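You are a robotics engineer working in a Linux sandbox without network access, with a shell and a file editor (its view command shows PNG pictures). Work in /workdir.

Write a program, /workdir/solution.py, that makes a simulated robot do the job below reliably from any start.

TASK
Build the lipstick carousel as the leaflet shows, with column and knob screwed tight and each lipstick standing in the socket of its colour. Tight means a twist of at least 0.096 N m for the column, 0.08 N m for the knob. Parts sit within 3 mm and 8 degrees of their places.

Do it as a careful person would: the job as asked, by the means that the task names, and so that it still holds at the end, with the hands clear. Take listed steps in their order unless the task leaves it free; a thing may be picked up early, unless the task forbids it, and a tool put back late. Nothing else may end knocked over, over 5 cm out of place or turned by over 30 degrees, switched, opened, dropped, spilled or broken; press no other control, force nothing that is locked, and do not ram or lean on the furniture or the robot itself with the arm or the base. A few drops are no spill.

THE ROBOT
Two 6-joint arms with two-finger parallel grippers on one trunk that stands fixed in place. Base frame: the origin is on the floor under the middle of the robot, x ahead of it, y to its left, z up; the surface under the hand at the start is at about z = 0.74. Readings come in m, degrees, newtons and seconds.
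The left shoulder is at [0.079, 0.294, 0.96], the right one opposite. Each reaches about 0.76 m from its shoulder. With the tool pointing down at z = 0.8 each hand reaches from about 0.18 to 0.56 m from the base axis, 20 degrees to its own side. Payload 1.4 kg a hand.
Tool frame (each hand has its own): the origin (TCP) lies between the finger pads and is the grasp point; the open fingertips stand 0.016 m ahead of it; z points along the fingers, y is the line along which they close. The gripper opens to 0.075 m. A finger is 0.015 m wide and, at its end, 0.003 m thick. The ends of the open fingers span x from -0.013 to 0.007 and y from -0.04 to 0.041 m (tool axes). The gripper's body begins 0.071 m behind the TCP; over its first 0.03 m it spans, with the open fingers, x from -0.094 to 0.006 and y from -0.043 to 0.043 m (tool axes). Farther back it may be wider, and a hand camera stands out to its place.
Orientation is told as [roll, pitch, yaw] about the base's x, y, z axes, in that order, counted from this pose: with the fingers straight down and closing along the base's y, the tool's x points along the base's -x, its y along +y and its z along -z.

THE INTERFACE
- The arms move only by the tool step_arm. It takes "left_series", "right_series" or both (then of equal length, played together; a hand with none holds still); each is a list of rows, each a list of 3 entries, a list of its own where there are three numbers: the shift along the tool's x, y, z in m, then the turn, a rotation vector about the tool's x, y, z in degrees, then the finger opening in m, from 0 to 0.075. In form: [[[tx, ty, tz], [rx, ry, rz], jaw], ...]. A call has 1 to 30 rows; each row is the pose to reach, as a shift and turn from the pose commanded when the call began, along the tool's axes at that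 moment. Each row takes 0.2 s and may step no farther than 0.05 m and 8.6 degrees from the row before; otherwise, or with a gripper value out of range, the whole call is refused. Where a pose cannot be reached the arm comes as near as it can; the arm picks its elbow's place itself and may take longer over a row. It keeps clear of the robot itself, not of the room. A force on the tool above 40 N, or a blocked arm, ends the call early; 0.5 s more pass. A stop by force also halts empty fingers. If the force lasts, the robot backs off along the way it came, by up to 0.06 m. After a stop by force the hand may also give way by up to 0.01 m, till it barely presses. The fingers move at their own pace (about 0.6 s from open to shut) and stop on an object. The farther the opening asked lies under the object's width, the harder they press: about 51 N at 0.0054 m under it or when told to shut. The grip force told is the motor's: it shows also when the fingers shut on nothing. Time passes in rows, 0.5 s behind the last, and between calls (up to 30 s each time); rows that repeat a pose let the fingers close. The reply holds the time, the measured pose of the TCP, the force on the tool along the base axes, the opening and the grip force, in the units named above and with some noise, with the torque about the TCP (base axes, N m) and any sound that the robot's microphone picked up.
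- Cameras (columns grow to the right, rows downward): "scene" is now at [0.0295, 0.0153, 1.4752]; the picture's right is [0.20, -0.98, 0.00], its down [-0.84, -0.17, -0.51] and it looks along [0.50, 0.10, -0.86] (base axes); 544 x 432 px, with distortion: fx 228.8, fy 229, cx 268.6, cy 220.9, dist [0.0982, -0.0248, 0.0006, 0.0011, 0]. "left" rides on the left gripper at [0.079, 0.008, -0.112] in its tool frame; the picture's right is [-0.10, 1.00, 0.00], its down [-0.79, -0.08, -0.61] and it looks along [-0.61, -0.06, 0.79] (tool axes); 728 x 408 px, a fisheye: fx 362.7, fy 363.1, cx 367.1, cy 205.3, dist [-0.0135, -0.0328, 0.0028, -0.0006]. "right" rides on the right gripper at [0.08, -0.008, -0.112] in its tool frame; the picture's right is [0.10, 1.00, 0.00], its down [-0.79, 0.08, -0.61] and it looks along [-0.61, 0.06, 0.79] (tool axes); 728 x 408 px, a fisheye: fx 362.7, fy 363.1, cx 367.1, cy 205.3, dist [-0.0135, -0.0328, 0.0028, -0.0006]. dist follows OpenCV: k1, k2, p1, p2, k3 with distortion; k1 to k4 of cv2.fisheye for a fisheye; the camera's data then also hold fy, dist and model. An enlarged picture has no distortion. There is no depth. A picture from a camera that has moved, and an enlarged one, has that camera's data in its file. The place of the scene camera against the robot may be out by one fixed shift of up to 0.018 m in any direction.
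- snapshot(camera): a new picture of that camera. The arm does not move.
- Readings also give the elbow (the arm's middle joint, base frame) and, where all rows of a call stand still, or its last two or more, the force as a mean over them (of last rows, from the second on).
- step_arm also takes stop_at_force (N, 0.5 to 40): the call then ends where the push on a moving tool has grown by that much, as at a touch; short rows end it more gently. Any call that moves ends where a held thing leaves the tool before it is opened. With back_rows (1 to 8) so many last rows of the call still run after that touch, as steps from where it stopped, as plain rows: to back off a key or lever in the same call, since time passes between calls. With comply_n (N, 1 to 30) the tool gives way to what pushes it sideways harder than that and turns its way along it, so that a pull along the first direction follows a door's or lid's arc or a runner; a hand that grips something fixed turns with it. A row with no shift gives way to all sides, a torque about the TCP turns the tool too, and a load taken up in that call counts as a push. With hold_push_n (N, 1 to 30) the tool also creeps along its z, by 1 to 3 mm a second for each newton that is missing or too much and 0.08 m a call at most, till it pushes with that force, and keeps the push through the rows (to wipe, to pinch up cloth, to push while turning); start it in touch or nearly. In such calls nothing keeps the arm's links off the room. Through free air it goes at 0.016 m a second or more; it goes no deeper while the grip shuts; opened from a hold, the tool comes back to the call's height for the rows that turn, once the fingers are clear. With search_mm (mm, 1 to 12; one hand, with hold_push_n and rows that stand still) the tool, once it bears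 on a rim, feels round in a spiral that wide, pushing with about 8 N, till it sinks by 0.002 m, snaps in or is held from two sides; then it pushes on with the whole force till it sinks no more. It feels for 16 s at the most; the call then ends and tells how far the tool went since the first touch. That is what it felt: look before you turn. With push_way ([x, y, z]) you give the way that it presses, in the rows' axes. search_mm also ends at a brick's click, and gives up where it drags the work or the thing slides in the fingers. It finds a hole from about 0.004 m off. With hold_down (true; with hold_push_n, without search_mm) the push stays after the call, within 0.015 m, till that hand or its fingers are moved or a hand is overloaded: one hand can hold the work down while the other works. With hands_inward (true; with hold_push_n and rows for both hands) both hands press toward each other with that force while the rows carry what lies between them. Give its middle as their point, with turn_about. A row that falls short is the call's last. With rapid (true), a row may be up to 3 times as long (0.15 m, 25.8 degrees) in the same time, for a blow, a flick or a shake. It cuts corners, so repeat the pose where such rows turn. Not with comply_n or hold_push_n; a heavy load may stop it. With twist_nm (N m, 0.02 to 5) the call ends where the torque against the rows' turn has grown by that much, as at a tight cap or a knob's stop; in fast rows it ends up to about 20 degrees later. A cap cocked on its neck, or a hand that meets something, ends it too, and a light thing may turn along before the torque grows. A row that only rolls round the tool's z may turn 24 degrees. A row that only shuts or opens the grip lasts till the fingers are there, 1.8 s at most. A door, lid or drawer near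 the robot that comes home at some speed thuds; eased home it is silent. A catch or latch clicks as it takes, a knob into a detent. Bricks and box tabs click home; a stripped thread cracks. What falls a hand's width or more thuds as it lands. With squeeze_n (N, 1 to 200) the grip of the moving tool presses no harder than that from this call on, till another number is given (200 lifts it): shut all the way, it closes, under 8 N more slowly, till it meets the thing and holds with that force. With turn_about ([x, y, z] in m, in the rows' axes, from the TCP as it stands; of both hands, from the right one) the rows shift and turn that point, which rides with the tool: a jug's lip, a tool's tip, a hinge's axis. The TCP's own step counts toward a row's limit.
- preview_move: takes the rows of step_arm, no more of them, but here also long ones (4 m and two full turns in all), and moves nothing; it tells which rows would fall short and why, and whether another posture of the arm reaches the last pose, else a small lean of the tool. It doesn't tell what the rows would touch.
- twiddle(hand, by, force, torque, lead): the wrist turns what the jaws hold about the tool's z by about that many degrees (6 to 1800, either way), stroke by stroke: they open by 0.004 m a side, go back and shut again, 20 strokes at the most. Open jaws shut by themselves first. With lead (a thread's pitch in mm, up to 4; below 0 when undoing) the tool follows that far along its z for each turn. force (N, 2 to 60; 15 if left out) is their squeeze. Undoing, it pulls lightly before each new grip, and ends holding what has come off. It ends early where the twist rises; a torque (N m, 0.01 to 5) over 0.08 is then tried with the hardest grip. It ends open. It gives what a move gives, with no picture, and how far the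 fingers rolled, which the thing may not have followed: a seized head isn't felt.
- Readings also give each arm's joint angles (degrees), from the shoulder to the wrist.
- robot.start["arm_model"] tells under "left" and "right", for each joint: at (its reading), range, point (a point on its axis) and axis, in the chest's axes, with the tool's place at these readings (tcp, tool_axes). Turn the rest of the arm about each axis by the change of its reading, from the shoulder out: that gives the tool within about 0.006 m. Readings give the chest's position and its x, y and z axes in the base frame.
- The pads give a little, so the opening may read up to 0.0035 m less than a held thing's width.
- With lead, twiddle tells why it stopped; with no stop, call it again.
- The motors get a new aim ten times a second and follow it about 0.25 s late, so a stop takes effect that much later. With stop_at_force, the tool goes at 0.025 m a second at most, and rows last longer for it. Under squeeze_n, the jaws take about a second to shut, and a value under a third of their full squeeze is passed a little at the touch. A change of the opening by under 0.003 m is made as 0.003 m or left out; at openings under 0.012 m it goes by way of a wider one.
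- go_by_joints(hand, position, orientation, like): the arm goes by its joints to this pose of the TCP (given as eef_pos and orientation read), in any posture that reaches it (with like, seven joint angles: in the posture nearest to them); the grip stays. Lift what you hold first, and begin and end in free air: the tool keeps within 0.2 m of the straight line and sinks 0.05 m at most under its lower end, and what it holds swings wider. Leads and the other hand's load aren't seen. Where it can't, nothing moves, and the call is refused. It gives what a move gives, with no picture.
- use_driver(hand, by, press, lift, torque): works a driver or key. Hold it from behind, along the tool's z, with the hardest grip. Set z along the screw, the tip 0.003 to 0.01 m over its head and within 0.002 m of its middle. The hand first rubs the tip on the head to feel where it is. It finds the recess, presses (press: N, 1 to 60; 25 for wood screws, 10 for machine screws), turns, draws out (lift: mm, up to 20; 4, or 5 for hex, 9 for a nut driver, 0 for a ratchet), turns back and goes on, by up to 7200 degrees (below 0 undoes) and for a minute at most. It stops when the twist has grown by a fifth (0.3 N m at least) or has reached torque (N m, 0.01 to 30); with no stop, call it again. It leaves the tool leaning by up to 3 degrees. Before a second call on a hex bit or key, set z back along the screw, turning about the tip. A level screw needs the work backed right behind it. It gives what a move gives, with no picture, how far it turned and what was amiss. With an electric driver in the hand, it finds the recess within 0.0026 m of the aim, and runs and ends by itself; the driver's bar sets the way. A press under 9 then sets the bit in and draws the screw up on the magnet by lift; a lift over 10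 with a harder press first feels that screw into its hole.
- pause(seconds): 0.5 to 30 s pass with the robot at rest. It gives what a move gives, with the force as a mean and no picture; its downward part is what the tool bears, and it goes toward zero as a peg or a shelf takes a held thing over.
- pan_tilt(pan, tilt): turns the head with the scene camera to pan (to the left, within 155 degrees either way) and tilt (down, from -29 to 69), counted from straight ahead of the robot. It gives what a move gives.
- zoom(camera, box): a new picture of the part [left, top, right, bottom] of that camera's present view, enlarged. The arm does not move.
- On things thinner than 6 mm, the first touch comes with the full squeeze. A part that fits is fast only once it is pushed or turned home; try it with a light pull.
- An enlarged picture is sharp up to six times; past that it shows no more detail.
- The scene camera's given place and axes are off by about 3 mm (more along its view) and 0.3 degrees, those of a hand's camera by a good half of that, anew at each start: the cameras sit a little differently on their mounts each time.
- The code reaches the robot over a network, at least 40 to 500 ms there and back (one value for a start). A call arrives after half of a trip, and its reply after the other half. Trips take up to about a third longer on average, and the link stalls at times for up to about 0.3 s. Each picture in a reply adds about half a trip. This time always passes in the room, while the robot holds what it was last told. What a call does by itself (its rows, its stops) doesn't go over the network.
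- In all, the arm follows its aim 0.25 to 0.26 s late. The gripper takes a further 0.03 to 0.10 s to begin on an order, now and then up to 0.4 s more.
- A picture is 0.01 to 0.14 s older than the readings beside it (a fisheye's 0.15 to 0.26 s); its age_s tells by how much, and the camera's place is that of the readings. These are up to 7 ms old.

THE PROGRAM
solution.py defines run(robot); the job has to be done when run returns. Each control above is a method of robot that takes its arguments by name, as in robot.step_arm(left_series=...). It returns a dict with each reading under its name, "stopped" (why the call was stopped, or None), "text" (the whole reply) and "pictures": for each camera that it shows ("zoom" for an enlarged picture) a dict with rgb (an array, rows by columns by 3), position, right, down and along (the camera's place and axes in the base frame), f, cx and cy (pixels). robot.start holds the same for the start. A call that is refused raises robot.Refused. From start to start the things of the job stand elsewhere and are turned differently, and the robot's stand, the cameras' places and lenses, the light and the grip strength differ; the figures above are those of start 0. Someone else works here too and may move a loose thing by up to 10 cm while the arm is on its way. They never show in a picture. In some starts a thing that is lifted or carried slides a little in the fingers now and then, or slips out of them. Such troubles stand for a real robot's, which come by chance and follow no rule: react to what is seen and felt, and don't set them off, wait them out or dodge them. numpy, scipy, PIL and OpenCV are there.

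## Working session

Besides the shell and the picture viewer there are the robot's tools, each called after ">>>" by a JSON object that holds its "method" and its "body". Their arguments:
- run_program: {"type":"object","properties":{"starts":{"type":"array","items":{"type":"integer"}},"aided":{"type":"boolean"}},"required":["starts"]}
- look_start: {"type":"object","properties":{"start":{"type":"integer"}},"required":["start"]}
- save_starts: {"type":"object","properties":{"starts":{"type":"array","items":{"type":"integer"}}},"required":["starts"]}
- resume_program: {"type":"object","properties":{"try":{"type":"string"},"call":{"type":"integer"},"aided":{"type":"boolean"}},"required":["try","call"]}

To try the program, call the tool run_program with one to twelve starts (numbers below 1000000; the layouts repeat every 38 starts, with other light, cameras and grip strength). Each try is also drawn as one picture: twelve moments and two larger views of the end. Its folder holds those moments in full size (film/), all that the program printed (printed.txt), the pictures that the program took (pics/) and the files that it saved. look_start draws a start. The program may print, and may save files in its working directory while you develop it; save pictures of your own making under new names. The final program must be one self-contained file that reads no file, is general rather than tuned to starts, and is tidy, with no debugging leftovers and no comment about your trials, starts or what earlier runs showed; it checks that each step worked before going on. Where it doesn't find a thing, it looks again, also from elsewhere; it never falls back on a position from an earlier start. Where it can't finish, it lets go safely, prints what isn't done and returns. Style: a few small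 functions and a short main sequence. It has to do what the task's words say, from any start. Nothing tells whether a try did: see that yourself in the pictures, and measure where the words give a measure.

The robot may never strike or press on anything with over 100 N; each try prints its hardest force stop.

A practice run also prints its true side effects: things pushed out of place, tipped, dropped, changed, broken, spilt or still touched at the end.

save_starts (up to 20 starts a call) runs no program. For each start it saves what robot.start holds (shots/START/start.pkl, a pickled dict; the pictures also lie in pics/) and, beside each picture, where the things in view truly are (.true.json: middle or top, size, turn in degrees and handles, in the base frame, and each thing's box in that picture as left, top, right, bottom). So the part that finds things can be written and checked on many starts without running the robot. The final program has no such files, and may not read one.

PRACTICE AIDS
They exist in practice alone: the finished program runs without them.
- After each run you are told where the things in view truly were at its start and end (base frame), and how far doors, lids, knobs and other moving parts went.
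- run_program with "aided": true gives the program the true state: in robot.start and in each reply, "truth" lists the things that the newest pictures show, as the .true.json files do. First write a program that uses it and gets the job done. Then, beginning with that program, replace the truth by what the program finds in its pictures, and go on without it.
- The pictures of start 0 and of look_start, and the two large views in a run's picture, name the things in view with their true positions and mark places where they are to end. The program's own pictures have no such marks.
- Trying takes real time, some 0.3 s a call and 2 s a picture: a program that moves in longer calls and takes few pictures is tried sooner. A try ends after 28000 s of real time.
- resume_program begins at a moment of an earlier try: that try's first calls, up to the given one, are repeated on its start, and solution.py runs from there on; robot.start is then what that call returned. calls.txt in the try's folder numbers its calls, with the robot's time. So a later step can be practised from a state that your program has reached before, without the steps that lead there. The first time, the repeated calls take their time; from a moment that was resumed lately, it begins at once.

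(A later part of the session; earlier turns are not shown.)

```bash
cd /workdir && cat src/68_planning.py src/55_grips.py
```

```text
# ---------------------------------------------------------------- planning a part's way

class Seat:
    """Where a part may be put: poses told from the part that bears it, and how deep it goes in."""

    def __init__(self, base, places, depth=0.0):
        self.base, self.depth, self.rise = base, depth, max(depth + 18 * MM, 30 * MM)
        self.own_places = places.reshape(-1, 4, 4)

    @property
    def places(self):
        return self.base.pose @ self.own_places

    def nearest(self, T):
        return self.places[norm(gap(self.places, T) * np.repeat([0.03, 1], 3), axis=1).argmin()]

    def has(self, part):
        """Whether a part stands in this seat."""
        tilt, off = norm((part.pose - self.nearest(part.pose))[:3, 2:], axis=0)
        return tilt < 8 * DEG and off < 2.8 * MM


GROUND = Part(None, "built", HERE)
CAROUSEL = (Shape().tube(78, 0, 90).tube(58, 0, 183), HERE)
# On the post, in millimetres: the height at which a part comes to rest, and how far it sinks to it.
ON_POST = {RING: (16, 50), LOWER_TIER: (24, 42), COLUMN: (60, 6), UPPER_TIER: (106, 36), KNOB: (140, 2)}
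TIGHT = {COLUMN: 56 * MM, KNOB: 131 * MM}
PITCH = 1.5 * MM
ROWS_A_TURN = 48
DETOUR = 2.0
HOOK = np.array([(frame(-Z, [50 * MM, 0, 12 * MM]) @ spin(Y, -50 * DEG) @ shift(z=-14 * MM), 0, 0)], GRIP)


def free_slots(bench, divider, base, slots, depth):
    """Those of the slots that no other divider fills, as a seat."""
    others = [thing for thing in bench.things(divider) if thing[0] is DIVIDER.shape]
    free = clearance(carry(base.pose @ slots, 30 * MM * Z), others) > 10 * MM
    return Seat(base, slots[free][:, None] @ turns(360, 180), depth)


def seat_for(bench, part):
    """A part's seat in the carousel. Till the collars are read, a lipstick's is only near its true one."""
    kind = part.kind
    if kind is DIVIDER:
        return free_slots(bench, part, bench.part(LOWER_TIER), turns(360, 90) @ shift(46 * MM, 0, 5 * MM), 10 * MM)
    if kind in bench.sockets:
        return Seat(bench.part(UPPER_TIER), shift(*bench.sockets[kind], 5 * MM) @ turns(360, ROUND), 17 * MM)
    (height, depth), foot = ON_POST.get(kind, (111, 17)), bench.part(FOOT)
    places = shift(z=height * MM) @ turns(360, ROUND)
    if kind is LOWER_TIER:  # The dividers are easiest to put into slots that run aslant to the arm.
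        along, across = (unit((foot.pose - bench.arms[0].shoulder)[:2, 3]) @ (foot.pose @ places)[:, :2, :2]).T
        places = places[np.abs(along * across) > 0.37]
    return Seat(foot, places, depth * MM)


def stations(bench, part):
    """Poses in which a part can be set down, on free spots well within reach."""
    kind, things = part.kind, bench.things(part) + [CAROUSEL]
    x, y = grid(np.arange(-0.165, 0.1, 0.015), np.arange(-0.42, 0.43, 0.015)).T
    spots = np.column_stack([x, y, np.where(beyond_board(x, y) > 0, TABLE, 0)])[np.abs(beyond_board(x, y)) > kind.size]
    disc = np.vstack([(kind.size + 6 * MM) * share * circle(20) for share in (0.3, 0.65, 1)]) + 4 * MM * Z
    spots = spots[clearance(spots[:, None] + disc, things).min(1) > 3.5 * MM]
    room = clearance(spots + 25 * MM * Z, things[2:], kind.size + 60 * MM) + RANDOM.uniform(0, 10 * MM, len(spots))
    awkward = [np.abs(norm((spots - arm.shoulder[:3, 3])[:, :2], axis=1) - 0.34) for arm in bench.arms]
    chosen = list({spot for some in awkward for spot in peaks(spots, room - 0.5 * some, 4, 0.07)})
    rests = np.concatenate([turns(360, 30) @ kind.postures[-1][0], STANDING])
    return (pose(at=spots[chosen])[:, None] @ rests).reshape(-1, 4, 4)


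def best(found):
    return max(found, key=lambda move: move.merit, default=None)


def takeable(bench, part):
    """The grips that a hand may get on a part as it lies; where those are few, from a denser set."""
    starts = part.kind.alike(part.pose)
    for dense in ((), (9000,)):
        grips = grips_for(part.kind, *dense)
        merits = np.hstack([Access(arm, grips, starts, bench.things(part), LIFT).merits for arm in bench.arms])
        grips = grips[merits.max(1) > NO_WAY]
        if len(grips) > 150:
            break
    return grips


def best_move(bench, part, seat, grips):
    """The best way for one of the arms to take a part straight to a seat, or None."""
    ways = grips, part.kind.alike(part.pose), seat.places, bench.things(part), seat.rise
    return best(move for arm in bench.arms for move in moves(arm, *ways))


def best_place(bench, arm, seat, wish=HERE):
    """The place in a seat to which the arm can bring what it holds, if it can the one wished for, or None."""
    grips = np.array([(arm.grip, arm.span, 0)], GRIP)
    access = Access(arm, grips, seat.places, bench.things(), seat.rise)
    loose = [(part.kind.shape, part.pose) for part in bench.parts_that_are("loose")]
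    access.merits[0, room_for(arm.part.kind.skin, seat.places, loose) < 0] = NO_WAY
    access.confirm(grips["merit"])
    if access.merits.max(initial=NO_WAY) == NO_WAY:
        return None
    return seat.places[(access.merits[0] + 20 * (seat.places == seat.nearest(wish)).all((1, 2))).argmax()]


def best_detour(bench, part, seat, first_grips):
    """The first move of the best way to a seat by way of stations, with the whole way's merit, or None.

    Only the stations on the way that promises most are tested in full, till that way holds.
    """
    kind, things, stops = part.kind, bench.things(part), stations(bench, part)
    grips = np.concatenate([RANDOM.permutation(some)[:200] for some in (first_grips, grips_for(kind))])
    ends = [(kind.alike(part.pose), things, LIFT), (seat.places, things, seat.rise)]
    ends += [(kind.alike(T), things + [CAROUSEL], LIFT) for T in stops]
    accesses = [[Access(arm, grips, *end) for arm in bench.arms] for end in ends]
    tested, way = set(), [0, 1]
    while way and set(way) - tested:
        for end in set(way) - tested:
            tested.add(end)
            for access in accesses[end]:
                access.confirm(grips["merit"], 4000)
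        merits = np.array([np.hstack([access.merits.max(1) + grips["merit"] / 2 for access in pair])
                           - 0.4 * (end not in tested) for end, pair in enumerate(accesses)])
        cost = DETOUR - (merits[:, None] + merits).max(2)
        cost[0, 1] = cost[1, 0] = np.inf
        way = shortest_way(cost)
    move = way and best_move(bench, part, Seat(GROUND, ends[way[1]][0]), first_grips)
    return move and move._replace(merit=move.merit - cost[way[1:-1], way[2:]].sum())


def best_handover(bench, divider, seat):
    """The best two moves by which one hand lifts a divider and the other takes it on to a seat, or None."""
    things, found = bench.things(divider), []
    for giver, side in zip(bench.arms, (-1, 1)):
        x, y, yaw, lean = grid([0.32, 0.38], [-0.05, 0.05], [-30, 0, 30], [35, 50]).T
        meetings = bench.base @ shift(x, y, 0.94) @ spin(Z, yaw * DEG) @ spin(X, -side * lean * DEG)
        meetings = np.concatenate(meetings[:, None] @ turns(360, 180))
        for first in moves(giver, passing_grips(), DIVIDER.alike(divider.pose), meetings, things, 0)[:4]:
            busy = giver.body(first.goal @ first.grip["tool"], gripper_balls(first.grip["width"]))
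            second = moves(bench.other(giver), grips_for(DIVIDER), DIVIDER.alike(first.goal)[:2], seat.places,
                           things + [busy], seat.rise)
            found += [(first, move) for move in second[:1]]
    return max(found, key=lambda pair: pair[0].merit + pair[1].merit, default=None)


def best_pull(bench, tier):
    """The arm that can hook the lower tier's rim and drag it nearest, and the tool's way, told from the tier."""
    sides = spin(Z, grid(range(0, 360, 90), range(25, 70, 10)).sum(1) * DEG)
    ways, things, options = sides[:, None] @ shift(np.arange(10) * 10 * MM), bench.things(tier), []
    places = tier.pose @ np.concatenate(ways)
    free = room_for(tier.kind.skin, shift(z=5 * MM) @ places, things) > 3 * MM
    borne = clearance(carry(places, [50 * MM, 0, -5 * MM]), things) < 0
    for arm in bench.arms:
        access = Access(arm, HOOK, places, things, 0)
        access.confirm(HOOK["merit"])
        for way, good in zip(ways, (free & borne & (access.merits[0] > NO_WAY)).reshape(len(ways), -1)):
            way = way[good.cumprod() > 0]
            if len(way) > 3:
                options.append((norm((tier.pose @ way[-1] - arm.shoulder)[:3, 3]), arm, way @ HOOK["tool"]))
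    return min(options, key=lambda option: option[0])[1:] if options else None


def in_the_way(bench, part):
    """Whether the finished carousel would touch a part, or hinder the hands from taking it."""
    kind, things = part.kind, bench.things(part) + [CAROUSEL]
    room = room_for(kind.skin, part.pose, [CAROUSEL], 0.1)
    if not 8 * MM < room < 0.09:
        return room < 0.09
    for arm in bench.arms:
        access = Access(arm, grips_for(kind), kind.alike(part.pose), things, LIFT)
        access.confirm(access.grips["merit"])
        if (access.merits.max(1) + access.grips["merit"]).max() > -2:
            return False
    return True


def longest_run(good):
    """The indices of the longest unbroken run of good places round a circle."""
    order = np.roll(np.arange(len(good)), -np.argmin(good))
    return max(np.split(order, np.flatnonzero(~good[order])), key=len)[1:]


def best_stroke(bench, part):
    """The arm and the grip that can turn a part farthest clockwise, and the tool's way, told from the part."""
    places = shift(z=TIGHT[part.kind] - part.pose[2, 3]) @ part.pose @ turns(-360, -360 / ROWS_A_TURN)
    grips, options = grips_for(part.kind), []
    grips = grips[(grips["width"] > 22 * MM) & (grips["tool"][:, 2, 2] < -np.cos(35 * DEG))]
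    grips = RANDOM.permutation(grips)[:150]
    for arm in bench.arms:
        access = Access(arm, grips, places, bench.things(part), 0)
        access.confirm(grips["merit"], access.merits.size)
        for grip, merits in zip(grips, access.merits):
            run = longest_run(merits > -2.5)
            if len(run) > 8:
                merit = 3 * np.log(len(run)) + grip["merit"] + merits[run].mean()
                options.append((merit, arm, grip["width"], inv(places[0]) @ places[run] @ grip["tool"]))
    if not options:
        raise Trouble(f"no hand can turn the {part.kind.name}")
    return max(options, key=lambda option: option[0])[1:]
# ---------------------------------------------------------------- choosing grips

SPARE = 12 * MM
BACK = shift(z=-50 * MM)
LIFT = 35 * MM
NO_WAY = -np.inf
# Where a part may be pinched, in millimetres and degrees: the width there, from and to which
# height, from and to which turn round its axis, how far beside the axis and at how much tilt.
HOLDS = {
    "ring": [(48, 0, 8, 0, 0, 0, 50)],
    "lower": [(28, 15, 29.5, 0, 90, 0, 50)],
    "divider": [(3, 25, 60, 0, 0, 14, 70), (50, 8, 60, 90, 90, 0, 110), (3, 8, 28, 0, 0, 18, 130)],
    "column": [(25, 8, 50, 0, 0, 0, 130), (10, 52, 85, 0, 0, 0, 130)],
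    "upper": [(25, 6, 23.5, 0, 72, 0, 50)],
    "knob": [(27, 11.5, 24.3, 0, 0, 0, 180), (19.6, 0, 8, 0, 0, 0, 180)],
    "lipstick": [(19.4, 27, 72, 0, 0, 0, 130), (19.8, 0, 20, 0, 0, 0, 180)],
}
GRIP = np.dtype([("tool", float, (4, 4)), ("width", float), ("merit", float)])


def liking(value, least, ample, weight=1):
    """0 where a value is ample, falling as it gets less, and NO_WAY below the least."""
    return np.where(value < least, NO_WAY, weight * np.log(np.clip(value, least, ample) / ample))


def pad_contact(tools, low, high):
    """The length of the z axis between two heights that lies well within the pads."""
    x, _, z = np.moveaxis(carry(inv(tools), np.outer(np.linspace(low, high, 80), Z)), -1, 0) / MM
    slant = np.interp(-z, -FINGER[:, 0], FINGER[:, 1])
    return ((z < 15.5) & (z > -12) & (x < 4.5) & (x > slant + 1.5)).mean(-1) * (high - low)


@functools.cache
def grips_for(kind, count=1500):
    """Many ways to pinch a part: poses of the tool in the part's frame, with their merits."""
    found, draw = [], functools.partial(RANDOM.uniform, size=count)
    for width, low, high, first, last, aside, tilt in next(HOLDS[word] for word in kind.name.split() if word in HOLDS):
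        tools = (spin(Z, draw(first, last) * DEG) @ shift(z=draw(low, high) * MM) @ DOWN
                 @ spin(Y, draw(-tilt, tilt) * DEG) @ shift(draw(-1.5, 2.5) * MM, 0, draw(-13, -3) * MM))
        contact = pad_contact(tools, low * MM, high * MM)
        tools = shift(draw(-aside, aside) * MM) @ tools
        itself, width = [(kind.shape, HERE)], width * MM
        shut = room_for(gripper_balls(width + 2 * MM), tools, itself, 3 * MM)
        opened = np.minimum(*(room_for(gripper_balls(width + SPARE), tools @ shift(z=-back * MM), itself, 5 * MM)
                              for back in (0, 15)))
        grips = np.zeros(count, GRIP)
        grips["tool"], grips["width"] = tools, width
        sight = np.hypot(*unit(carry(tools, [0.08, 0, -0.112]) - tools[:, :3, 3])[:, :2].T)
        grips["merit"] = (liking(sight + 0.15, 0, 0.55, 0.5) + liking(opened, 1.5 * MM, 4.5 * MM)
                          + liking(contact, 3.5 * MM, min(high - low - 2, 16) * MM, 2) - 0.7 * len(found))
        found.append(grips[(grips["merit"] > NO_WAY) & (shut > 0.4 * MM)])
    return np.concatenate(found)


def passing_grips():
    """Ways to pinch a divider that leave its top to the other hand; for one that lies flat, with the very tips."""
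    height, tilt = grid([11, 16, 21], range(-120, -59, 10)).T
    tips = np.zeros(len(tilt), GRIP)
    tips["tool"] = spin(Z, 90 * DEG) @ shift(z=height * MM) @ DOWN @ spin(Y, tilt * DEG) @ shift(z=-16.5 * MM)
    tips["width"], tips["merit"] = 50 * MM, -3 - np.abs(tilt + 90) / 15
    grips = grips_for(DIVIDER)
    return np.concatenate([tips, grips[(grips["tool"][:, 2, 3] < 25 * MM) & (grips["tool"][:, 2, 2] > -0.5)]])


class Access:
    """How well an arm can have each grip on a part at each of some places: merits[grip, place].

    The open hand has to come and go along its fingers, and the shut one by the rise from above.
    At first only the reach and the hand's corners are tested. What the arm has tried in vain counts less.
    """

    def __init__(self, arm, grips, places, things, rise):
        self.arm, self.grips, self.places, self.things, self.rise = arm, grips, places, things, rise
        tools = places @ grips["tool"][:, None]
        slant = np.arccos(np.clip(-tools[..., 2, 2], -1, 1))
        self.merits = np.where(slant < 100 * DEG, -0.5 * slant ** 2, NO_WAY)
        for tried in arm.attempts:
            self.merits -= norm(carry(tools - tried, WRIST), axis=-1) < 40 * MM
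        left = self.merits > NO_WAY
        for way in self.ways(tools[left])[::2]:
            self.merits[left] += liking(joint_room(arm.joints(way)), 1.5 * DEG, 12 * DEG, 0.4)
        for width in set(grips["width"]):
            left = (self.merits > NO_WAY) & (grips["width"] == width)[:, None]
            room = room_for(gripper_corners(width + SPARE), tools[left], things, 3 * MM)
            self.merits[left] += liking(room, 0.4 * MM, 3 * MM, 0.5)

    def ways(self, tools):
        return np.stack([tools, tools @ shift(z=-22 * MM), tools @ BACK,
                         shift(z=self.rise / 2) @ tools, shift(z=self.rise) @ tools])

    def confirm(self, bonus, batch=500):
        """Tests in full the pairs that promise most, given a bonus for each grip; drops the rest."""
        promise = self.merits + bonus[:, None] + RANDOM.uniform(0, 1, self.merits.shape)
        order = np.argsort(-promise, None)[:min((promise > NO_WAY).sum(), 8 * batch)]
        confirmed = np.full(self.merits.shape, NO_WAY)
        for start in range(0, len(order), batch):
            grip, place = np.unravel_index(order[start:start + batch], promise.shape)
            for width in set(self.grips["width"][grip]):
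                g, p = (index[self.grips["width"][grip] == width] for index in (grip, place))
                confirmed[g, p] = self.merits[g, p] + self.test(self.places[p] @ self.grips["tool"][g], width)
            if (confirmed > NO_WAY).sum() > batch / 3:
                break
        self.merits = confirmed

    def test(self, tools, width):
        balls, ways = gripper_balls(width + SPARE), self.ways(tools)
        merits, left = np.full(len(tools), NO_WAY), np.arange(len(tools))
        fingers, body = 9.0, 9.0
        for way in ways:
            fingers = np.minimum(fingers, room_for(balls[balls[:, 2] > -25 * MM], way[left], self.things, 4 * MM))
            body = np.minimum(body, self.arm.room(way[left], self.things, balls[balls[:, 2] <= -25 * MM], 15 * MM))
            good = (fingers > 0.4 * MM) & (body > 3 * MM)
            left, fingers, body = left[good], fingers[good], body[good]
        merits[left] = (liking(fingers, 0.4 * MM, 4 * MM, 0.5) + liking(body, 3 * MM, 15 * MM)
                        + liking(self.arm.reach(ways[::2, left]).min(0), 1 * DEG, 14 * DEG, 0.6))
        return merits


Move = collections.namedtuple("Move", "merit arm grip start goal")


def moves(arm, grips, starts, goals, things, rise):
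    """The best way for an arm to bring a part to each goal that it can, best first.

    starts are the poses that all stand for the part as it lies.
    """
    take = Access(arm, grips, starts, things, LIFT)
    keep = take.merits.max(1) > NO_WAY
    if not keep.any():
        return []
    take.grips, take.merits = grips[keep], take.merits[keep]
    put = Access(arm, take.grips, goals, things, rise)
    take.confirm(take.grips["merit"] + put.merits.max(1))
    put.confirm(take.grips["merit"] + take.merits.max(1))
    merits = put.merits + (take.grips["merit"] + take.merits.max(1))[:, None]
    found = [Move(merits[grip, goal], arm, take.grips[grip], take.places[take.merits[grip].argmax()], goals[goal])
             for goal, grip in enumerate(merits.argmax(0)) if merits[grip, goal] > NO_WAY]
    return sorted(found, key=lambda move: -move.merit)
```

```bash
cd /workdir && cat src/65_search.py; sed -n 1,112p src/25_parts.py
```

```text
# ---------------------------------------------------------------- keeping track of the parts

TABLE_SPACE = np.array([(-0.23, -0.54, TABLE), (0.33, 0.54, 0.076)])
SURVEY = np.array([(-0.12, 0), (-0.12, 0.18), (-0.12, 0.36), (0.12, 0.36), (0.12, 0.18)])


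def survey(bench, scatter):
    """Looks over the whole table, and finds the leaflet."""
    bench.views = []
    for arm, side in zip(bench.arms[::-1], (-1, 1)):
        for x, y in SURVEY + RANDOM.uniform(-scatter, scatter, SURVEY.shape):
            with contextlib.suppress(Trouble):
                bench.look_at([x if abs(y) > 0.1 else side * x, side * y, 0], [arm], 0.29 + scatter / 2)
    leaflet = find_leaflet(bench.views) if bench.leaflet is UNKNOWN_LEAFLET else None
    if leaflet is not None:
        bench.leaflet = LEAFLET, leaflet


def space_round(place, reach):
    return np.clip(place + np.outer([-1, 1], [reach, reach, 1]), TABLE_SPACE[0], TABLE_SPACE[1] + 0.11 * Z)


def best_fit(bench, part, hull):
    """Where the recent views show a part best. It is sought first where it was, in its seat and in the rack."""
    kind, hiders = part.kind, bench.things()
    slots = [shift(x * MM, y * MM) for x, y in RACK if kind is DIVIDER]
    slots = [T for T in slots if clearance(carry(T, [[0, 0, 0.04]]), hiders) > 5 * MM]
    usual = [(T, True, [(kind.shape, U) for U in slots if U is not T], 0) for T in slots]
    if part.pose is not None:
        seat = seat_for(bench, part).nearest(part.pose)
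        usual[:0] = [(T, flat, [], 0.7) for T, flat in ((part.pose, part.flat), (seat, False))
                     if norm((T - part.pose)[:2, 3]) < 50 * MM]
    for T, flat, neighbours, least in usual:
        fit = fit_part(kind, [(lean, flat) for lean in T @ kind.leans], bench.views, hiders + neighbours)
        if fit and fit.sure and fit.share > least:
            return fit
    return find_part(kind, hull, bench.views, hiders)


def closer_fit(bench, part, T):
    """The best fit near a pose after one more look at it, from close by."""
    middle = (T @ part.kind.middle)[:3, 3]
    bench.look_at(middle, None, 0.22, best_views(bench.views, part.kind, T))
    return best_fit(bench, part, Hull(bench.views, *space_round(middle, 0.04 + part.kind.size), bench.things()))


def search(bench, space, bold=False):
    """Finds lost parts in a space from the recent views, with closer looks at those in doubt.

    A bold search in the end makes do with a likely place.
    """
    hull = Hull(bench.views, *space, bench.things())
    for looks in (0, 3):
        for part in bench.parts_that_are("lost"):
            fit = best_fit(bench, part, hull)
            for _ in range(looks):
                if fit and not fit.sure and (fit.share > 0.2 or fit.colour > 0.5):
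                    with contextlib.suppress(Trouble):
                        fit = closer_fit(bench, part, fit.pose)
            if fit and (fit.sure or fit.likely and bold and looks):
                for other in bench.parts_that_are("loose"):
                    if room_for(part.kind.skin, fit.pose, [(other.kind.shape, other.pose)]) < -3 * MM:
                        other.state = "lost"
                part.state, part.pose, part.flat, part.new = "loose", fit.pose, fit.flat, True
                hull.clear([(part.kind.shape, part.pose)])


def search_round(bench, part):
    """Looks for a part round where it was last, and sees to the parts that it may have moved there."""
    bench.views, place = [], part.middle * [1, 1, 0]
    for _ in range(3):
        bench.look_at(place, None, 0.3, bench.views)
    search(bench, space_round(place, 0.13 + part.kind.size))
    for other in bench.parts_that_are("loose") if part.state == "loose" else ():
        if other is not part and norm(other.middle - part.middle) < 0.04 + part.kind.size + other.kind.size:
            with contextlib.suppress(Trouble):
                see_part(bench, other, best_views(bench.views, other.kind, other.pose), 1.5 * MM)


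def find_lost(bench):
    """Looks for the lost parts: first round where they were last, then all over the table."""
    sought = []
    for part in bench.parts * 2:
        if part.state == "lost" and part.pose is not None and part not in sought:
            sought.append(part)
            with contextlib.suppress(Trouble):
                search_round(bench, part)
    for bold in (False, True):
        if bench.parts_that_are("lost"):
            survey(bench, bold * 50 * MM)
            search(bench, TABLE_SPACE, bold)
    for part in bench.parts_that_are("lost"):
        part.state, part.misses = "missing", part.misses + 1


def see_part(bench, part, views, doubt, least=0.42):
    """Corrects a loose part's pose by views. Returns the share of its edges that they bear out.

    One view alone is not trusted to find a part that has moved, unless that lies flat.
    """
    if not views:
        return 0
    kind, hiders, slop = part.kind, bench.hiders(part), slop_for(views)
    near, far = (kind.doubt(part.pose, move, part.flat) for move in (doubt, 7 * MM))
    fit = max((Fit(kind.shape, T, near, views, hiders, 4 * MM, slop=slop) for T in part.pose @ kind.leans),
              key=lambda fit: fit.merit)
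    if fit.share < (0.6 if part.flat else 0.45) and (part.flat or len(views) > 1):
        fit = track(kind, fit.pose, near, far, views, hiders)
    if fit.share < least:
        part.state = "lost"
        raise Trouble(f"the {kind.name} is not where it should be")
    part.state, part.pose = "loose", fit.pose
    return fit.share


def see_grip(bench, arm, views):
    """Corrects the grip by views of the held part, which may have turned and slid in the fingers."""
    tool, held = arm.tool, arm.held
    to_part = repivot((held - tool)[:3, 3])
    near, far = (to_part @ spread([stiff, turn, stiff], [move, move / 8, move], tool[:3, :3]) @ to_part.T
                 for stiff, turn, move in ((0.7 * DEG, 1.5 * DEG, 0.8 * MM), (0.3 * DEG, 8 * DEG, 4 * MM)))
    enough, gain = (0.95, 0.04) if len(views) > 1 else (0.5, 0.15)
    fit = track(arm.part.kind, held, near + spread(0, 0.4 * MM), far, views, bench.things(), enough, gain)
    arm.grip = inv(fit.pose) @ tool


def top_plate(bench):
    plates = [part for part in bench.parts_that_are("built") if part.kind in (FOOT, LOWER_TIER, UPPER_TIER)]
    return max(plates, key=lambda part: part.middle[2])


def carousel_hangs(bench, views, height):
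    """Whether views show the carousel lifted by this height, as on a part that has caught its thread."""
    plate = top_plate(bench)
    stands, hangs = (Fit(plate.kind.shape, shift(z=up) @ plate.pose, spread(1 * DEG, 3 * MM), views, slop=0.35 * MM)
                     for up in (0, height - 2 * MM))
    return hangs.share > max(1.6 * stands.share, 0.2)


def follow_carousel(bench, views):
    """Corrects the built parts by views: the foot may slide, and the tiers may turn."""
    plate = top_plate(bench)
    kind, hiders = plate.kind, bench.hiders(plate)
    near, far = (spread([0.15 * DEG, 0.15 * DEG, 2 * DEG], [move, move, height])
                 for move, height in ((1.5 * MM, 0.8 * MM), (8 * MM, 0.1 * MM)))
    fit = track(kind, plate.pose, near, far, views, hiders, 0.65, 0.1)
    for turned in fit.pose @ kind.twins[3::6] if fit.share < 0.75 else ():
        other = Fit(kind.shape, turned, near, views, hiders, 4 * MM, slop=slop_for(views))
        if other.merit > fit.merit + 10 + 0.05 * fit.total:
            fit = other
    if fit.share < 0.25 and fit.total > 150 * len(views):
        raise Trouble("the carousel is not where it should be")
    if fit.share < 0.35 or fit.count < 45:
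        return False
    change = frame(Z, [*fit.pose[:2, 3], plate.pose[2, 3]], fit.pose[:3, 0]) @ inv(plate.pose)
    level, slide = plate.pose[2, 3], pose(at=(change @ plate.pose - plate.pose)[:3, 3])
    for part in bench.parts_that_are("built"):
        part.pose = (change if part.pose[2, 3] >= level else slide) @ part.pose
    return True


def read_collars(bench):
    """Finds out from the colours of the collars which socket each lipstick belongs in."""
    tier, views, match = bench.part(UPPER_TIER), [], np.zeros((5, 5))
    for _ in range(5):
        view = bench.look_at(tier.middle, None, 0.2, views)
        views.append(view)
        if follow_carousel(bench, [view]):
            for socket, collar in enumerate(carry(tier.pose, COLLARS.reshape(-1, 3)).reshape(COLLARS.shape)):
                shown = view.shows(collar) & in_sight(view.place[:3, 3], collar + 1 * MM * Z, bench.things(tier))
                pixels = view.project(collar)[shown]
                match[socket] += [view.pick(view.likeness(kind.colour), pixels).sum() / len(collar)
                                  for kind in LIPSTICKS]
        sockets = linear_sum_assignment(-np.log(match.T + 0.01))[1]
        plain = (match.argmax(1)[sockets] == range(5)) & (match[sockets, range(5)] > 0.3)
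        if len(views) > 1 and plain.sum() >= 4:
            bench.sockets = dict(zip(LIPSTICKS, SOCKETS[sockets] * MM))
            return
    raise Trouble("the colours of the collars are not plain")
# ---------------------------------------------------------------- the kit, in millimetres

TABLE = -12 * MM
HOLDERS = [(66, -108), (66, -160), (66, -212), (8, -108), (8, -160)]
PEGS = [(-62, -108), (-62, -190)]
RACK = [(48, 88), (48, 118), (48, 148), (48, 178)]


def make_board():
    """The board with its holders, pegs and rack, and the rim of the foot where that belongs."""
    s = Shape().box((-99.3, -389.3, -12), (99.3, 389.3, 0))
    for sign in (-1, 1):
        for level, way in ((-1, Z), (-9, -Z)):
            s.flank((sign * 98.6, -385, level), (sign * 98.6, 385, level), 1, "board", [sign * X, way])
            s.flank((-95, sign * 388.5, level), (95, sign * 388.5, level), 1, "board", [sign * Y, way])
    s.rim(59.8, 14, "bright", outline=1).rim(60.1, 13.7, "bright", outline=-1)
    for at in HOLDERS:
        s.tube(14.8, 0, 7.5, 10.8, at).rim(14.8, 7.8, "bright", at).rim(-10.75, 7.9, "bright", at)
    for at in PEGS:
        s.tube(4.5, 0, 8, at=at).rim(4.5, 8.3, "bright", at)
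    for x, y in RACK:
        for sign in (-1, 1):
            s.box((x - 20, y + sign * 2, 0), (x + 20, y + sign * 5, 12))
    return s


def beyond_board(x, y):
    return np.maximum(np.abs(x) - 0.1, np.abs(y) - 0.39)


BOARD = make_board()
ROOM = (Shape().box((-235, -600, -200), (600, 600, -12)).box((-900, -800, -200), (800, -585, 900))
        .box((-900, 565, -200), (800, 800, 900)).box((570, -800, -200), (800, 800, 900)))
STAND = (Shape().box((-80, -445, 795), (167, 445, 860)).tube(35, 850, 1600, at=(-35, 0))
         .tube(55, 850, 975, at=(60, 300)).tube(55, 850, 975, at=(60, -300)))


def make_foot():
    s = Shape().tube(59.8, 0, 13.7).tube(5, 12, 66)
    return s.rim(59.8, 14, "bright", outline=1).rim(60.1, 13.7, "bright", outline=-1)


def make_ring():
    s = Shape().tube(23.9, 0, 7.7, 5.8).rim(-5.6, 7.7, "bright").rim(23.9, 0.2, "any", outline=-1)
    return s.rim(23.9, 7.7, "any", outline=1).rim(23.9, 7.7, "bright", outline=-1)


def make_lower_tier():
    s = Shape().tube(77.5, 0, 5, 5.6).tube(77, 0, 19.6, 74.8).tube(13.8, 0, 29.3, 5.6)
    s.rim(77.2, 19.9, "bright").rim(-74.3, 19.9, "bright").rim(78.1, 2, "bright", outline=-1)
    s.rim(13.9, 29.4, "bright").rim(-5.4, 29.5, "bright")
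    for way in circle(4):
        for side in np.outer((-1, 1), np.cross(Z, way)):
            s.box(17.5 * way + 2 * side, 74 * way + 4.8 * side + 14.6 * Z)
            for off, out in ((1.85, -side), (5, side)):
                s.line(22 * way + off * side + 14.9 * Z, 68 * way + off * side + 14.9 * Z, out, "bright")
    return s


SOCKETS = 42 * circle(5)[:, :2]


def make_upper_tier():
    s = Shape().tube(57.8, 0, 4.5, 5.6).tube(12.3, 0, 23.5, 5.6)
    s.rim(58, 4.7, "bright", outline=1).rim(58, 3.5, "bright", outline=-1)
    s.rim(12.4, 23.6, "any").rim(-5.4, 23.6, "bright")
    for at in SOCKETS:
        s.tube(13.4, 0, 21.3, 10.8, at)
        for side, level in ((1, 21.6), (-1, 19.5)):
            s.rim(13.7, level, "vivid", at, side).rim(-10.2, level, "vivid", at, side)
    return s


def make_divider():
    s = Shape().box((-25, -1.5, 0), (25, 1.5, 60))
    for y in (-1.5, 1.5):
        for sign in (-1, 1):
            s.line((-22, y, 30 + sign * 30), (22, y, 30 + sign * 30), sign * Z + Y * y, "any")
            s.line((sign * 25, y, 3), (sign * 25, y, 57), sign * X + Y * y, "any")
    for x, z in grid([-25, 25], [0, 60]):
        s.line((x, -1, z), (x, 1, z), unit(np.array([x, 0, z - 30])), "rose")
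    return s


def make_column():
    s = Shape().bar(12.4, 0, 50, "gold").rim(-5.3, 0, "any")
    return s.tube(5, 0, 86).flank((0, 0, 53), (0, 0, 84), 4.9, "gold").rim(4.8, 85.5, "gold", outline=1)


def make_knob():
    s = Shape().tube(13.3, 11.5, 24.2).tube(6, 0, 27).tube(9.6, 0, 16).dome(13.7, 23.2, 27.4, "gold")
    s.flank((0, 0, 13), (0, 0, 23), 13.6, "gold").flank((0, 0, 1), (0, 0, 7), 9.8, "gold")
    s.rim(13.7, 11.7, "gold", outline=-1).rim(13.8, 24.8, "any", outline=-1)
    return s.rim(10, 0, "any").rim(-5.45, 0, "any")


def make_lipstick(colour):
    s = Shape().tube(9.7, 0, 72).rim(9.8, 0.5, colour, outline=-1).rim(9.3, 71, colour, outline=1)
    s.flank((0, 0, 2), (0, 0, 18), 9.7, colour).flank((0, 0, 29), (0, 0, 70), 9.55, colour)
    return s.band(10, 19.8, 26.5, colour)


def make_leaflet():
    """The sheet, from the middle of its lower edge, with the wedge that it lies on."""
    s = Shape().box((-8, -211, -200), (297, 211, 0)).line((0, -205, 0), (0, 205, 0), -X, "white")
    for sign in (-1, 1):
        s.line((5, sign * 210, 0), (290, sign * 210, 0), sign * Y, "white")
    return s


LEAFLET = make_leaflet()
SLOPE = shift(z=-6 * MM) @ spin(Y, -60 * DEG)
```

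```bash
cd /workdir && cat src/30_vision.py; cat tools/t_replay.py; ls tools
```

```text
# ---------------------------------------------------------------- pictures

WOOD = np.array([0.22, 0.40])
# Each colour is a patch in the plane of log(red / green) and log(green / blue): the two ends
# of its middle line and its half width.
COLOURS = {
    "wood": ((0.21, 0.38), (0.28, 0.50), 0.06),
    "board": ((-0.08, 0.06), (-0.04, 0.12), 0.05),
    "white": ((0.04, 0.07), (0.10, 0.19), 0.05),
    "gold": ((0.12, 0.40), (0.42, 1.05), 0.065),
    "rose": ((0.26, 0.04), (0.53, 0.07), 0.07),
    "red": ((0.95, 0.03), (1.60, 0.03), 0.2),
    "orange": ((0.62, 0.70), (0.74, 1.10), 0.16),
    "brown": ((0.40, 0.30), (0.56, 0.52), 0.08),
    "pink": ((0.38, -0.07), (0.62, -0.03), 0.10),
    "purple": ((0.55, -0.32), (0.82, -0.68), 0.14),
}


class View:
    """A picture with its lens and its place. The robot's own parts are masked out."""

    def __init__(self, picture, place, cast=(0, 0)):
        self.lens = {key: value for key, value in picture.items() if key != "rgb"}
        self.rgb, self.place, self.cast = picture["rgb"], place, np.asarray(cast, np.float32)
        self.masked = np.zeros(self.rgb.shape[:2], np.uint8)
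        self.fence = None
        self.maps = {}
        if picture.get("model") == "fisheye":
            cv2.circle(self.masked, (int(picture["cx"]), int(picture["cy"])), int(picture["f"] * 1.48),
                       2, int(picture["f"]))

    def project(self, points):
        x, y, z = np.moveaxis((points - self.place[:3, 3]) @ self.place[:3, :3], -1, 0)
        lens, k = self.lens, self.lens.get("dist")
        if lens.get("model") == "fisheye":
            r = np.hypot(x, y) + 1e-9
            t = np.minimum(np.arctan2(r, z), 1.3)
            scale = t * np.polyval([*k[::-1], 1], t * t) / r
            a, b = x * scale, y * scale
        else:
            a, b = x / np.maximum(z, 1e-3), y / np.maximum(z, 1e-3)
            if k is not None:
                r2 = np.minimum(a * a + b * b, 3.5)
                scale = np.polyval([k[4], k[1], k[0], 1], r2)
                a, b = (a * scale + 2 * k[2] * a * b + k[3] * (r2 + 2 * a * a),
                        b * scale + 2 * k[3] * a * b + k[2] * (r2 + 2 * b * b))
        return np.stack([lens["f"] * a + lens["cx"], lens.get("fy", lens["f"]) * b + lens["cy"]], -1)

    def pick(self, image, pixels, outside=0, how=cv2.INTER_LINEAR):
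        """The values of an image of this view's size at any array of pixel places."""
        flat = np.clip(pixels.reshape(-1, 2), -9, 9999).astype(np.float32)
        rows = np.pad(flat, ((0, 512 - len(flat) % 512), (0, 0))).reshape(-1, 512, 2)
        values = cv2.remap(image, rows, None, how, borderValue=outside)
        return values.reshape(-1, *image.shape[2:])[:len(flat)].reshape(pixels.shape[:-1] + image.shape[2:])

    def mask(self, outlines, margin, state=2):
        """Masks the convex hull of each set of points, widened by margin pixels.

        Where the state is only 1, what lies before the view's fence still shows.
        """
        covered = np.zeros_like(self.masked)
        for points in outlines:
            if ((points - self.place[:3, 3]) @ self.place[:3, 2]).max() > 0:
                hull = cv2.convexHull(np.clip(self.project(points), -9999, 9999).round().astype(np.int32))
                cv2.fillConvexPoly(covered, hull, state)
                cv2.polylines(covered, [hull], True, state, 2 * margin + 1)
        self.masked = np.maximum(self.masked, covered)

    def shows(self, points, pixels=None):
        """Which points are in the picture and not behind the robot."""
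        pixels = self.project(points) if pixels is None else pixels
        state = self.pick(self.masked, pixels, 2, cv2.INTER_NEAREST)
        if self.fence is None:
            return state == 0
        return state <= (points @ self.fence[:3] > self.fence[3])

    def pixel_size(self, point):
        return norm(point - self.place[:3, 3]) / self.lens["f"]

    def tint(self, rgb):
        log = np.log(np.maximum(rgb, 0) + 4, dtype=np.float32)
        return log[..., :2] - log[..., 1:] - self.cast

    def likeness(self, colour):
        """For each pixel, how well it has this colour, from 0 to 1."""
        if "tint" not in self.maps:
            self.maps["tint"] = self.tint(cv2.GaussianBlur(self.rgb.astype(np.float32), (0, 0), 1.0))
        if colour not in self.maps:
            if colour == "dark":
                grey = self.rgb.mean(2, dtype=np.float32)
                self.maps[colour] = 1 - grey / (cv2.GaussianBlur(grey, (0, 0), self.lens["f"] / 45) + 1)
            elif colour == "vivid":
                self.maps[colour] = np.clip(2.5 * self.maps["tint"][..., 0] - 0.3, 0, 1)
            else:
                self.maps[colour] = likeness(self.maps["tint"], colour)
        return self.maps[colour]


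def likeness(tint, colour):
    start, end, width = (np.array(value, np.float32) for value in COLOURS[colour])
    share = np.clip((tint - start) @ (end - start) / ((end - start) ** 2).sum(), 0, 1)
    off = ((tint - start - share[..., None] * (end - start)) ** 2).sum(-1) / width ** 2
    return 1 / (1 + off ** 2)


def colour_cast(picture):
    """How far a camera's colours are off, judged by the wooden table."""
    tint = View(picture, None).tint(cv2.blur(picture["rgb"], (5, 5)).astype(np.float32))
    tint = tint[picture["rgb"].mean(2) > 60] - WOOD
    cast = np.zeros(2)
    for reach in (0.14, 0.08, 0.05):
        near = norm(tint - cast, axis=1) < reach
        cast = np.median(tint[near], 0) if near.sum() > 500 else cast
    return cast


def find_edges(view, points, along, out, colours, reach):
    """Seeks each edge across its line, within reach pixels.

    Returns the unit normals, the pixels found and which of them are plain enough to use.
    """
    pixels = view.project(points)
    tangent = unit(view.project(points + along * 1e-4) - pixels)
    normal = tangent[:, ::-1] * [1, -1]
    normal *= np.sign(((view.project(points + out * 1e-4) - pixels) * normal).sum(1))[:, None]
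    stride = max(0.5, reach / 10)
    steps = np.arange(-reach - 5 * stride, reach + 5.01 * stride, stride)
    places = pixels[:, None] + steps[:, None] * normal[:, None]
    places = places + np.multiply.outer([-1, 0, 1], tangent)[:, :, None]
    rgb = view.pick(view.rgb, places, how=cv2.INTER_CUBIC).mean(0, dtype=np.float32)
    rgb = ndimage.gaussian_filter1d(rgb, 1.0, axis=1)
    level = rgb.mean((1, 2))[:, None, None] + 15
    fall = (rgb[:, 3:-5] - rgb[:, 5:-3]) / level
    tint = view.tint(rgb)
    strength, trust = norm(fall, axis=2) / 1.7, np.ones(fall.shape[:2])
    for colour in set(colours):
        rows = colours == colour
        if colour in ("bright", "dark"):
            strength[rows] = fall[rows].mean(2) * (1 if colour == "bright" else -1)
        elif colour == "vivid":
            strength[rows] = (np.ptp(rgb[rows, 3:-5], axis=2) - np.ptp(rgb[rows, 5:-3], axis=2)) / level[rows, 0]
        elif colour == "board":
            strength[rows] = fall[rows] @ [-2.5, 1.5, 1.0]
        elif colour != "any":
            match = likeness(tint[rows], colour)
            trust[rows] = 0.1 + 0.9 * match[:, :-8] * (1 - 0.7 * match[:, 8:])
    steps, rows = steps[4:-4], np.arange(len(points))
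    peak = (strength[:, 1:-1] >= strength[:, :-2]) & (strength[:, 1:-1] >= strength[:, 2:])
    score = (np.sqrt(np.maximum(strength, 0)) * trust * np.exp(-0.5 * (steps / reach) ** 2))[:, 1:-1] * peak
    best = score.argmax(1) + 1
    before, top, after = (strength[rows, best + k] for k in (-1, 0, 1))
    offset = steps[best] + stride * np.clip((before - after) / np.minimum(2 * (before + after - 2 * top), -1e-9), -1, 1)
    found = pixels + offset[:, None] * normal
    plain = (score.max(1) > 0.04) & (top > 0.025) & view.shows(points, found)
    return normal, found, plain


class Fit:
    """The pose that lays a shape's edges on those in the views, near a guess with a covariance.

    share is the part of the edges in sight that the pictures bear out, count their number, and
    info what they tell about a twist of the pose.
    """

    def __init__(self, shape, guess, doubt, views, hiders=(), reach=6 * MM, start=None, slop=0.12 * MM):
        self.shape, self.pose, self.slop, sighted = shape, guess if start is None else start, slop, None
        for step in (1, 0.6, 0.35, 0.2, 0.1, 0):
            if sighted is None or norm(gap(sighted, self.pose) * np.repeat([0.04, 1], 3)) > 2 * MM:
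                sighted = self.pose
                edges = [self.edges_in(view, hiders) for view in views]
            matches = [self.match(view, *edge, reach * step) for view, edge in zip(views, edges)]
            for _ in range(3):
                self.info, pull, self.count = map(sum, zip(*(self.weigh(*match) for match in matches)))
                self.doubt = inv(self.info + inv(doubt))
                self.pose = nudge(self.pose, self.doubt @ (pull - np.linalg.solve(doubt, gap(guess, self.pose))))
        self.total = sum(len(edge[0]) for edge in edges)
        self.share, self.merit = self.count / max(self.total, 15 + 6 * len(views)), self.count - 0.35 * self.total

    def edges_in(self, view, hiders):
        T, eye = self.pose, view.place[:3, 3]
        size = norm(T[:3, 3] - eye) / view.lens["f"]
        points, along, out, colours = self.shape.edges(carry(inv(T), eye), np.clip(5 * size, 1.2 * MM, 4 * MM))
        keep = view.shows(carry(T, points))
        keep[keep] = in_sight(eye, carry(T, (points + 0.5 * MM * out)[keep]), [(self.shape, T), *hiders])
        return points[keep], along[keep], out[keep], colours[keep]

    def match(self, view, points, along, out, colours, reach):
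        if not len(points):
            return view, points, np.zeros((0, 2)), np.zeros((0, 2)), 1.0, 1.0
        there, turn = carry(self.pose, points), self.pose[:3, :3].T
        size = np.median(norm(there - view.place[:3, 3], axis=1)) / view.lens["f"]
        noise = np.hypot(0.3, self.slop / size)
        reach = np.clip(reach / size, 5 * noise, 40)
        normal, found, plain = find_edges(view, there, along @ turn, out @ turn, colours, reach)
        return view, points[plain], normal[plain], found[plain], noise, max(1.3 * noise, reach / 5)

    def weigh(self, view, points, normal, found, noise, slack):
        there = carry(self.pose, points)
        pixels = view.project(there)
        miss = ((found - pixels) * normal).sum(1)
        slope = np.stack([((view.project(there + 1e-5 * e) - pixels) * normal).sum(1) / 1e-5 for e in (X, Y, Z)], 1)
        jacobian = np.hstack([np.cross(there - self.pose[:3, 3], slope), slope])
        weight = 1 / (1 + (miss / slack) ** 2) / slack ** 2 / (2 + len(points) / 60)
        return (jacobian.T * weight) @ jacobian, (jacobian.T * weight) @ miss, (np.abs(miss) < 2.2 * noise).sum()


def climb(score, guess, doubt, rounds=8, count=300):
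    """The pose near a guess that scores best, by drawing from a narrowing cloud of poses."""
    middle, cloud = np.zeros(6), doubt
    for _ in range(rounds):
        twists = RANDOM.multivariate_normal(middle, cloud, count, method="cholesky")
        far = (twists @ inv(doubt) * twists).sum(1)
        best = twists[np.argsort(0.002 * far - score(nudge(guess, twists)))[:count // 10]]
        cloud = 0.3 * cloud + 0.7 * (best - middle).T @ (best - middle) / len(best)
        middle = best.mean(0)
    return nudge(guess, middle)


def peaks(places, scores, count, apart):
    """The indices of the best scores whose places lie apart."""
    scores, found = scores.astype(float), []
    while len(found) < count and np.isfinite(scores).any():
        found.append(scores.argmax())
        scores[norm(places - places[found[-1]], axis=1) < apart] = -np.inf
    return found


def agreement(view, patches, poses):
    """How well, at each pose, the view has the colour of each patch (points, colour, weight)."""
    total = 0
    for points, colour, weight in patches:
        there = carry(poses, points)
        pixels = view.project(there)
        match = view.pick(view.likeness(colour), pixels)
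        total = total + weight * ((match - 0.4) * view.shows(there, pixels)).sum(-1)
    return total


def contrast(view, points, out, poses):
    """How much, at each pose, the view changes across a shape's edges."""
    if not len(points):
        return np.zeros(len(poses))
    some, image = RANDOM.permutation(len(points))[:90], np.log(cv2.blur(view.rgb, (3, 3)) + np.float32(8))
    inner, outer = (view.project(carry(poses, (points + side * out)[some]).astype(np.float32))
                    for side in (-1.3 * MM, 1.3 * MM))
    change = np.abs(view.pick(image, inner) - view.pick(image, outer)).max(-1)
    return (np.minimum(change, 0.2) * view.shows(carry(poses, points[some]), outer)).mean(-1)


def board_patches():
    """Points on and round the board with the colours that they should have."""
    flat = np.vstack([grid([-135, -112, -104, -96, -88, -65, 0, 65, 88, 96, 104, 112, 135], range(-375, 376, 25), [0]),
                      grid(range(-90, 91, 20), [-425, -402, -394, -386, -378, 378, 386, 394, 402, 425], [0])]) * MM
    on = beyond_board(*flat.T[:2]) < 0
    top = np.vstack([flat[on], 68 * MM * circle(30), 76 * MM * circle(30)])
    top = top[BOARD.distance(top + 6 * MM * Z) > 5 * MM]
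    foot = np.vstack([radius * MM * circle(30) for radius in (30, 46, 55)]) + 14 * MM * Z
    holders = np.vstack([13 * MM * circle(10) + np.r_[at, 8] * MM for at in HOLDERS])
    return [(top, "board", 1 / 300), (flat[~on] + TABLE * Z / 2, "wood", 1 / 300),
            (foot, "white", 1 / 150), (holders, "white", 1 / 200)]


BOARD_PATCHES = board_patches()


def fit_board(view, doubt, hiders):
    """The board in a view whose place has this doubt, told about the board's origin.

    The fit is good if it is enough to place the view by.
    """
    looseness = np.sqrt(np.trace(doubt[3:, 3:]))
    start, least = HERE, 30
    if looseness > 6 * MM:
        starts = [climb(lambda poses: agreement(view, BOARD_PATCHES, poses), HERE, doubt, 10) for _ in range(2)]
        fits = [Fit(BOARD, HERE, doubt, [view], hiders, reach * MM, T) for T in [HERE, *starts] for reach in (6, 13)]
        start, least = max(fits, key=lambda fit: fit.count).pose, 90
    fit = Fit(BOARD, HERE, doubt, [view], hiders, np.clip(2 * looseness, 3 * MM, 6 * MM), start)
    fit.good = fit.share > 0.45 and fit.count > least
    return fit


def find_board(view):
    """The board's pose in the robot's frame from a view of the scene camera, or None."""
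    def score(poses):
        return agreement(view, BOARD_PATCHES, poses)

    x, y, yaw = grid(np.arange(0.28, 0.7, 0.025), np.arange(-0.35, 0.36, 0.035), np.arange(-70, 71, 7) * DEG).T
    guesses = shift(x, y, 0.752) @ spin(Z, yaw)
    scores, fits = np.concatenate([score(some) for some in np.array_split(guesses, 20)]), []
    for guess in guesses[peaks(guesses[:, :3, 3], scores, 4, 0.06)]:
        guess = climb(score, guess, spread([0.3 * DEG, 0.3 * DEG, 4 * DEG], [20 * MM, 25 * MM, 10 * MM]))
        fits.append(Fit(BOARD, guess, spread([0.3 * DEG, 0.3 * DEG, 1 * DEG], 10 * MM), [view], reach=10 * MM))
    best = max(fits, key=lambda fit: fit.count * fit.share)
    foot_seen = view.shows(carry(best.pose, 60 * MM * circle(20))).mean() > 0.5
    return best.pose if best.share > 0.4 and best.count > 100 and foot_seen else None
# replays the self-calibration over the pictures of the first survey
from off import *
import glob,json,core,time
from PIL import Image
def load(f):
    p=json.load(open(f)); p['rgb']=np.array(Image.open(f[:-4]+'png').convert('RGB')); return p
def replay(d,count=16,verbose=False,base=None):
    C=sorted(glob.glob(d+'/cp_[0-9]*.pkl'),key=lambda f:int(f.split('cp_')[1][:-4]))
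    b=restore(Dummy(),C[0]); out=[]
    for a in b.arms:
        a.shoulder=a.calibration.shoulder; a.calibration=Calibration(a.shoulder); a.q=HOME; a.width=OPEN
    files=[f for f in sorted(glob.glob(d+'/pics/*.json'),key=lambda f:int(os.path.basename(f).split('_')[0])) if 'true' not in f and 'scene' not in f and '000_' not in f]
    last=int(C[1].split('cp_')[1][:-4]) if len(C)>1 else 999
    for f in files[:count]:
        n=int(os.path.basename(f).split('_')[0]); a=b.arms['right' in f]; p=load(f)
        nominal=NOMINAL[a.side]
        q=joints_for(inv(SHOULDERS[a.side])@camera_place(p)@inv(nominal)); a.calibration.moved([a.q,q]); a.q=q
        v=hand_view(p,a.tool,a.mount,OPEN,a.cast); v.mask(b.other(a).outlines(),2); v.arm=a
        T0=v.place.copy(); S=a.calibration.slope(a.q); D=S@a.calibration.doubt@S.T; sg=np.sqrt(np.diag(D))*U
        t=time.process_time(); v.located=a.locate(v,[]); t=time.process_time()-t
        B=Fit(BOARD,HERE,spread(.01*DEG,.05*MM),[v],[],2*MM)
        if verbose: print(n,a.side,v.located,r1(v.place[:3,3]/MM,0),f'{B.share:.2f}/{B.total}','sigma',r1(sg),'jump',r1(gap(T0,v.place)*U),f'{t:.1f}s')
        out.append((n,v,B))
    return b,out
s=pickle.load(open('/workdir/shots/0/start.pkl','rb')); NOMINAL={}
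for h in ('left','right'):
    T=pose(at=s[h+'_eef_pos']); T[:3,:3]=Rotation.from_euler('xyz',s[h+'_orientation'],degrees=True).as_matrix(); NOMINAL[h]=inv(T@DOWN)@camera_place(s['pictures'][h])
if __name__=='__main__':
    for d in [d for a in sys.argv[2:] for d in sorted(glob.glob('/workdir/runs/'+a))]:
        b,out=replay(d,int(sys.argv[1]),len(sys.argv)==3 and '*' not in sys.argv[2])
        print(d[-12:],' '.join(f"{v.arm.side[0]}{B.share*100:.0f}{'' if v.located else '!'}" for n,v,B in out),flush=True)
__pycache__
ba.py
build.py
cam.py
cases.py
core.py
dev.py
devrun.py
drive.py
ed.py
endv.py
kin.py
layouts.py
mock.py
mont.py
off.py
p.sh
plansim.py
show.py
sum.py
t_121.py
t_192.py
t_31.py
t_44.py
t_44b.py
t_83.py
t_83b.py
t_83c.py
t_alarm.py
t_back.py
t_basin.py
t_car.py
t_cases.py
t_fill.py
t_find.py
t_hand.py
t_hang.py
t_ph.py
t_ph2.py
t_ph3.py
t_plan.py
t_probe.py
t_probe2.py
t_rack.py
t_rank.py
t_replay.py
t_ring.py
t_ring2.py
t_ring3.py
t_s2.py
t_search.py
t_show.py
t_slide.py
t_slide2.py
t_slot.py
t_strip.py
t_surv.py
t_track.py
t_vary.py
t_verify.py
t_way.py
t_way2.py
t_wide.py
t_yaw.py
x1.py
x10.py
x11.py
x12.py
x13.py
x14.py
x15.py
x16.py
x17.py
x18.py
x19.py
x2.py
x3.py
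x4.py
x5.py
x6.py
x7.py
x8.py
x9.py
x_survey.py
xall.py
xinj.py
xlib.py
```

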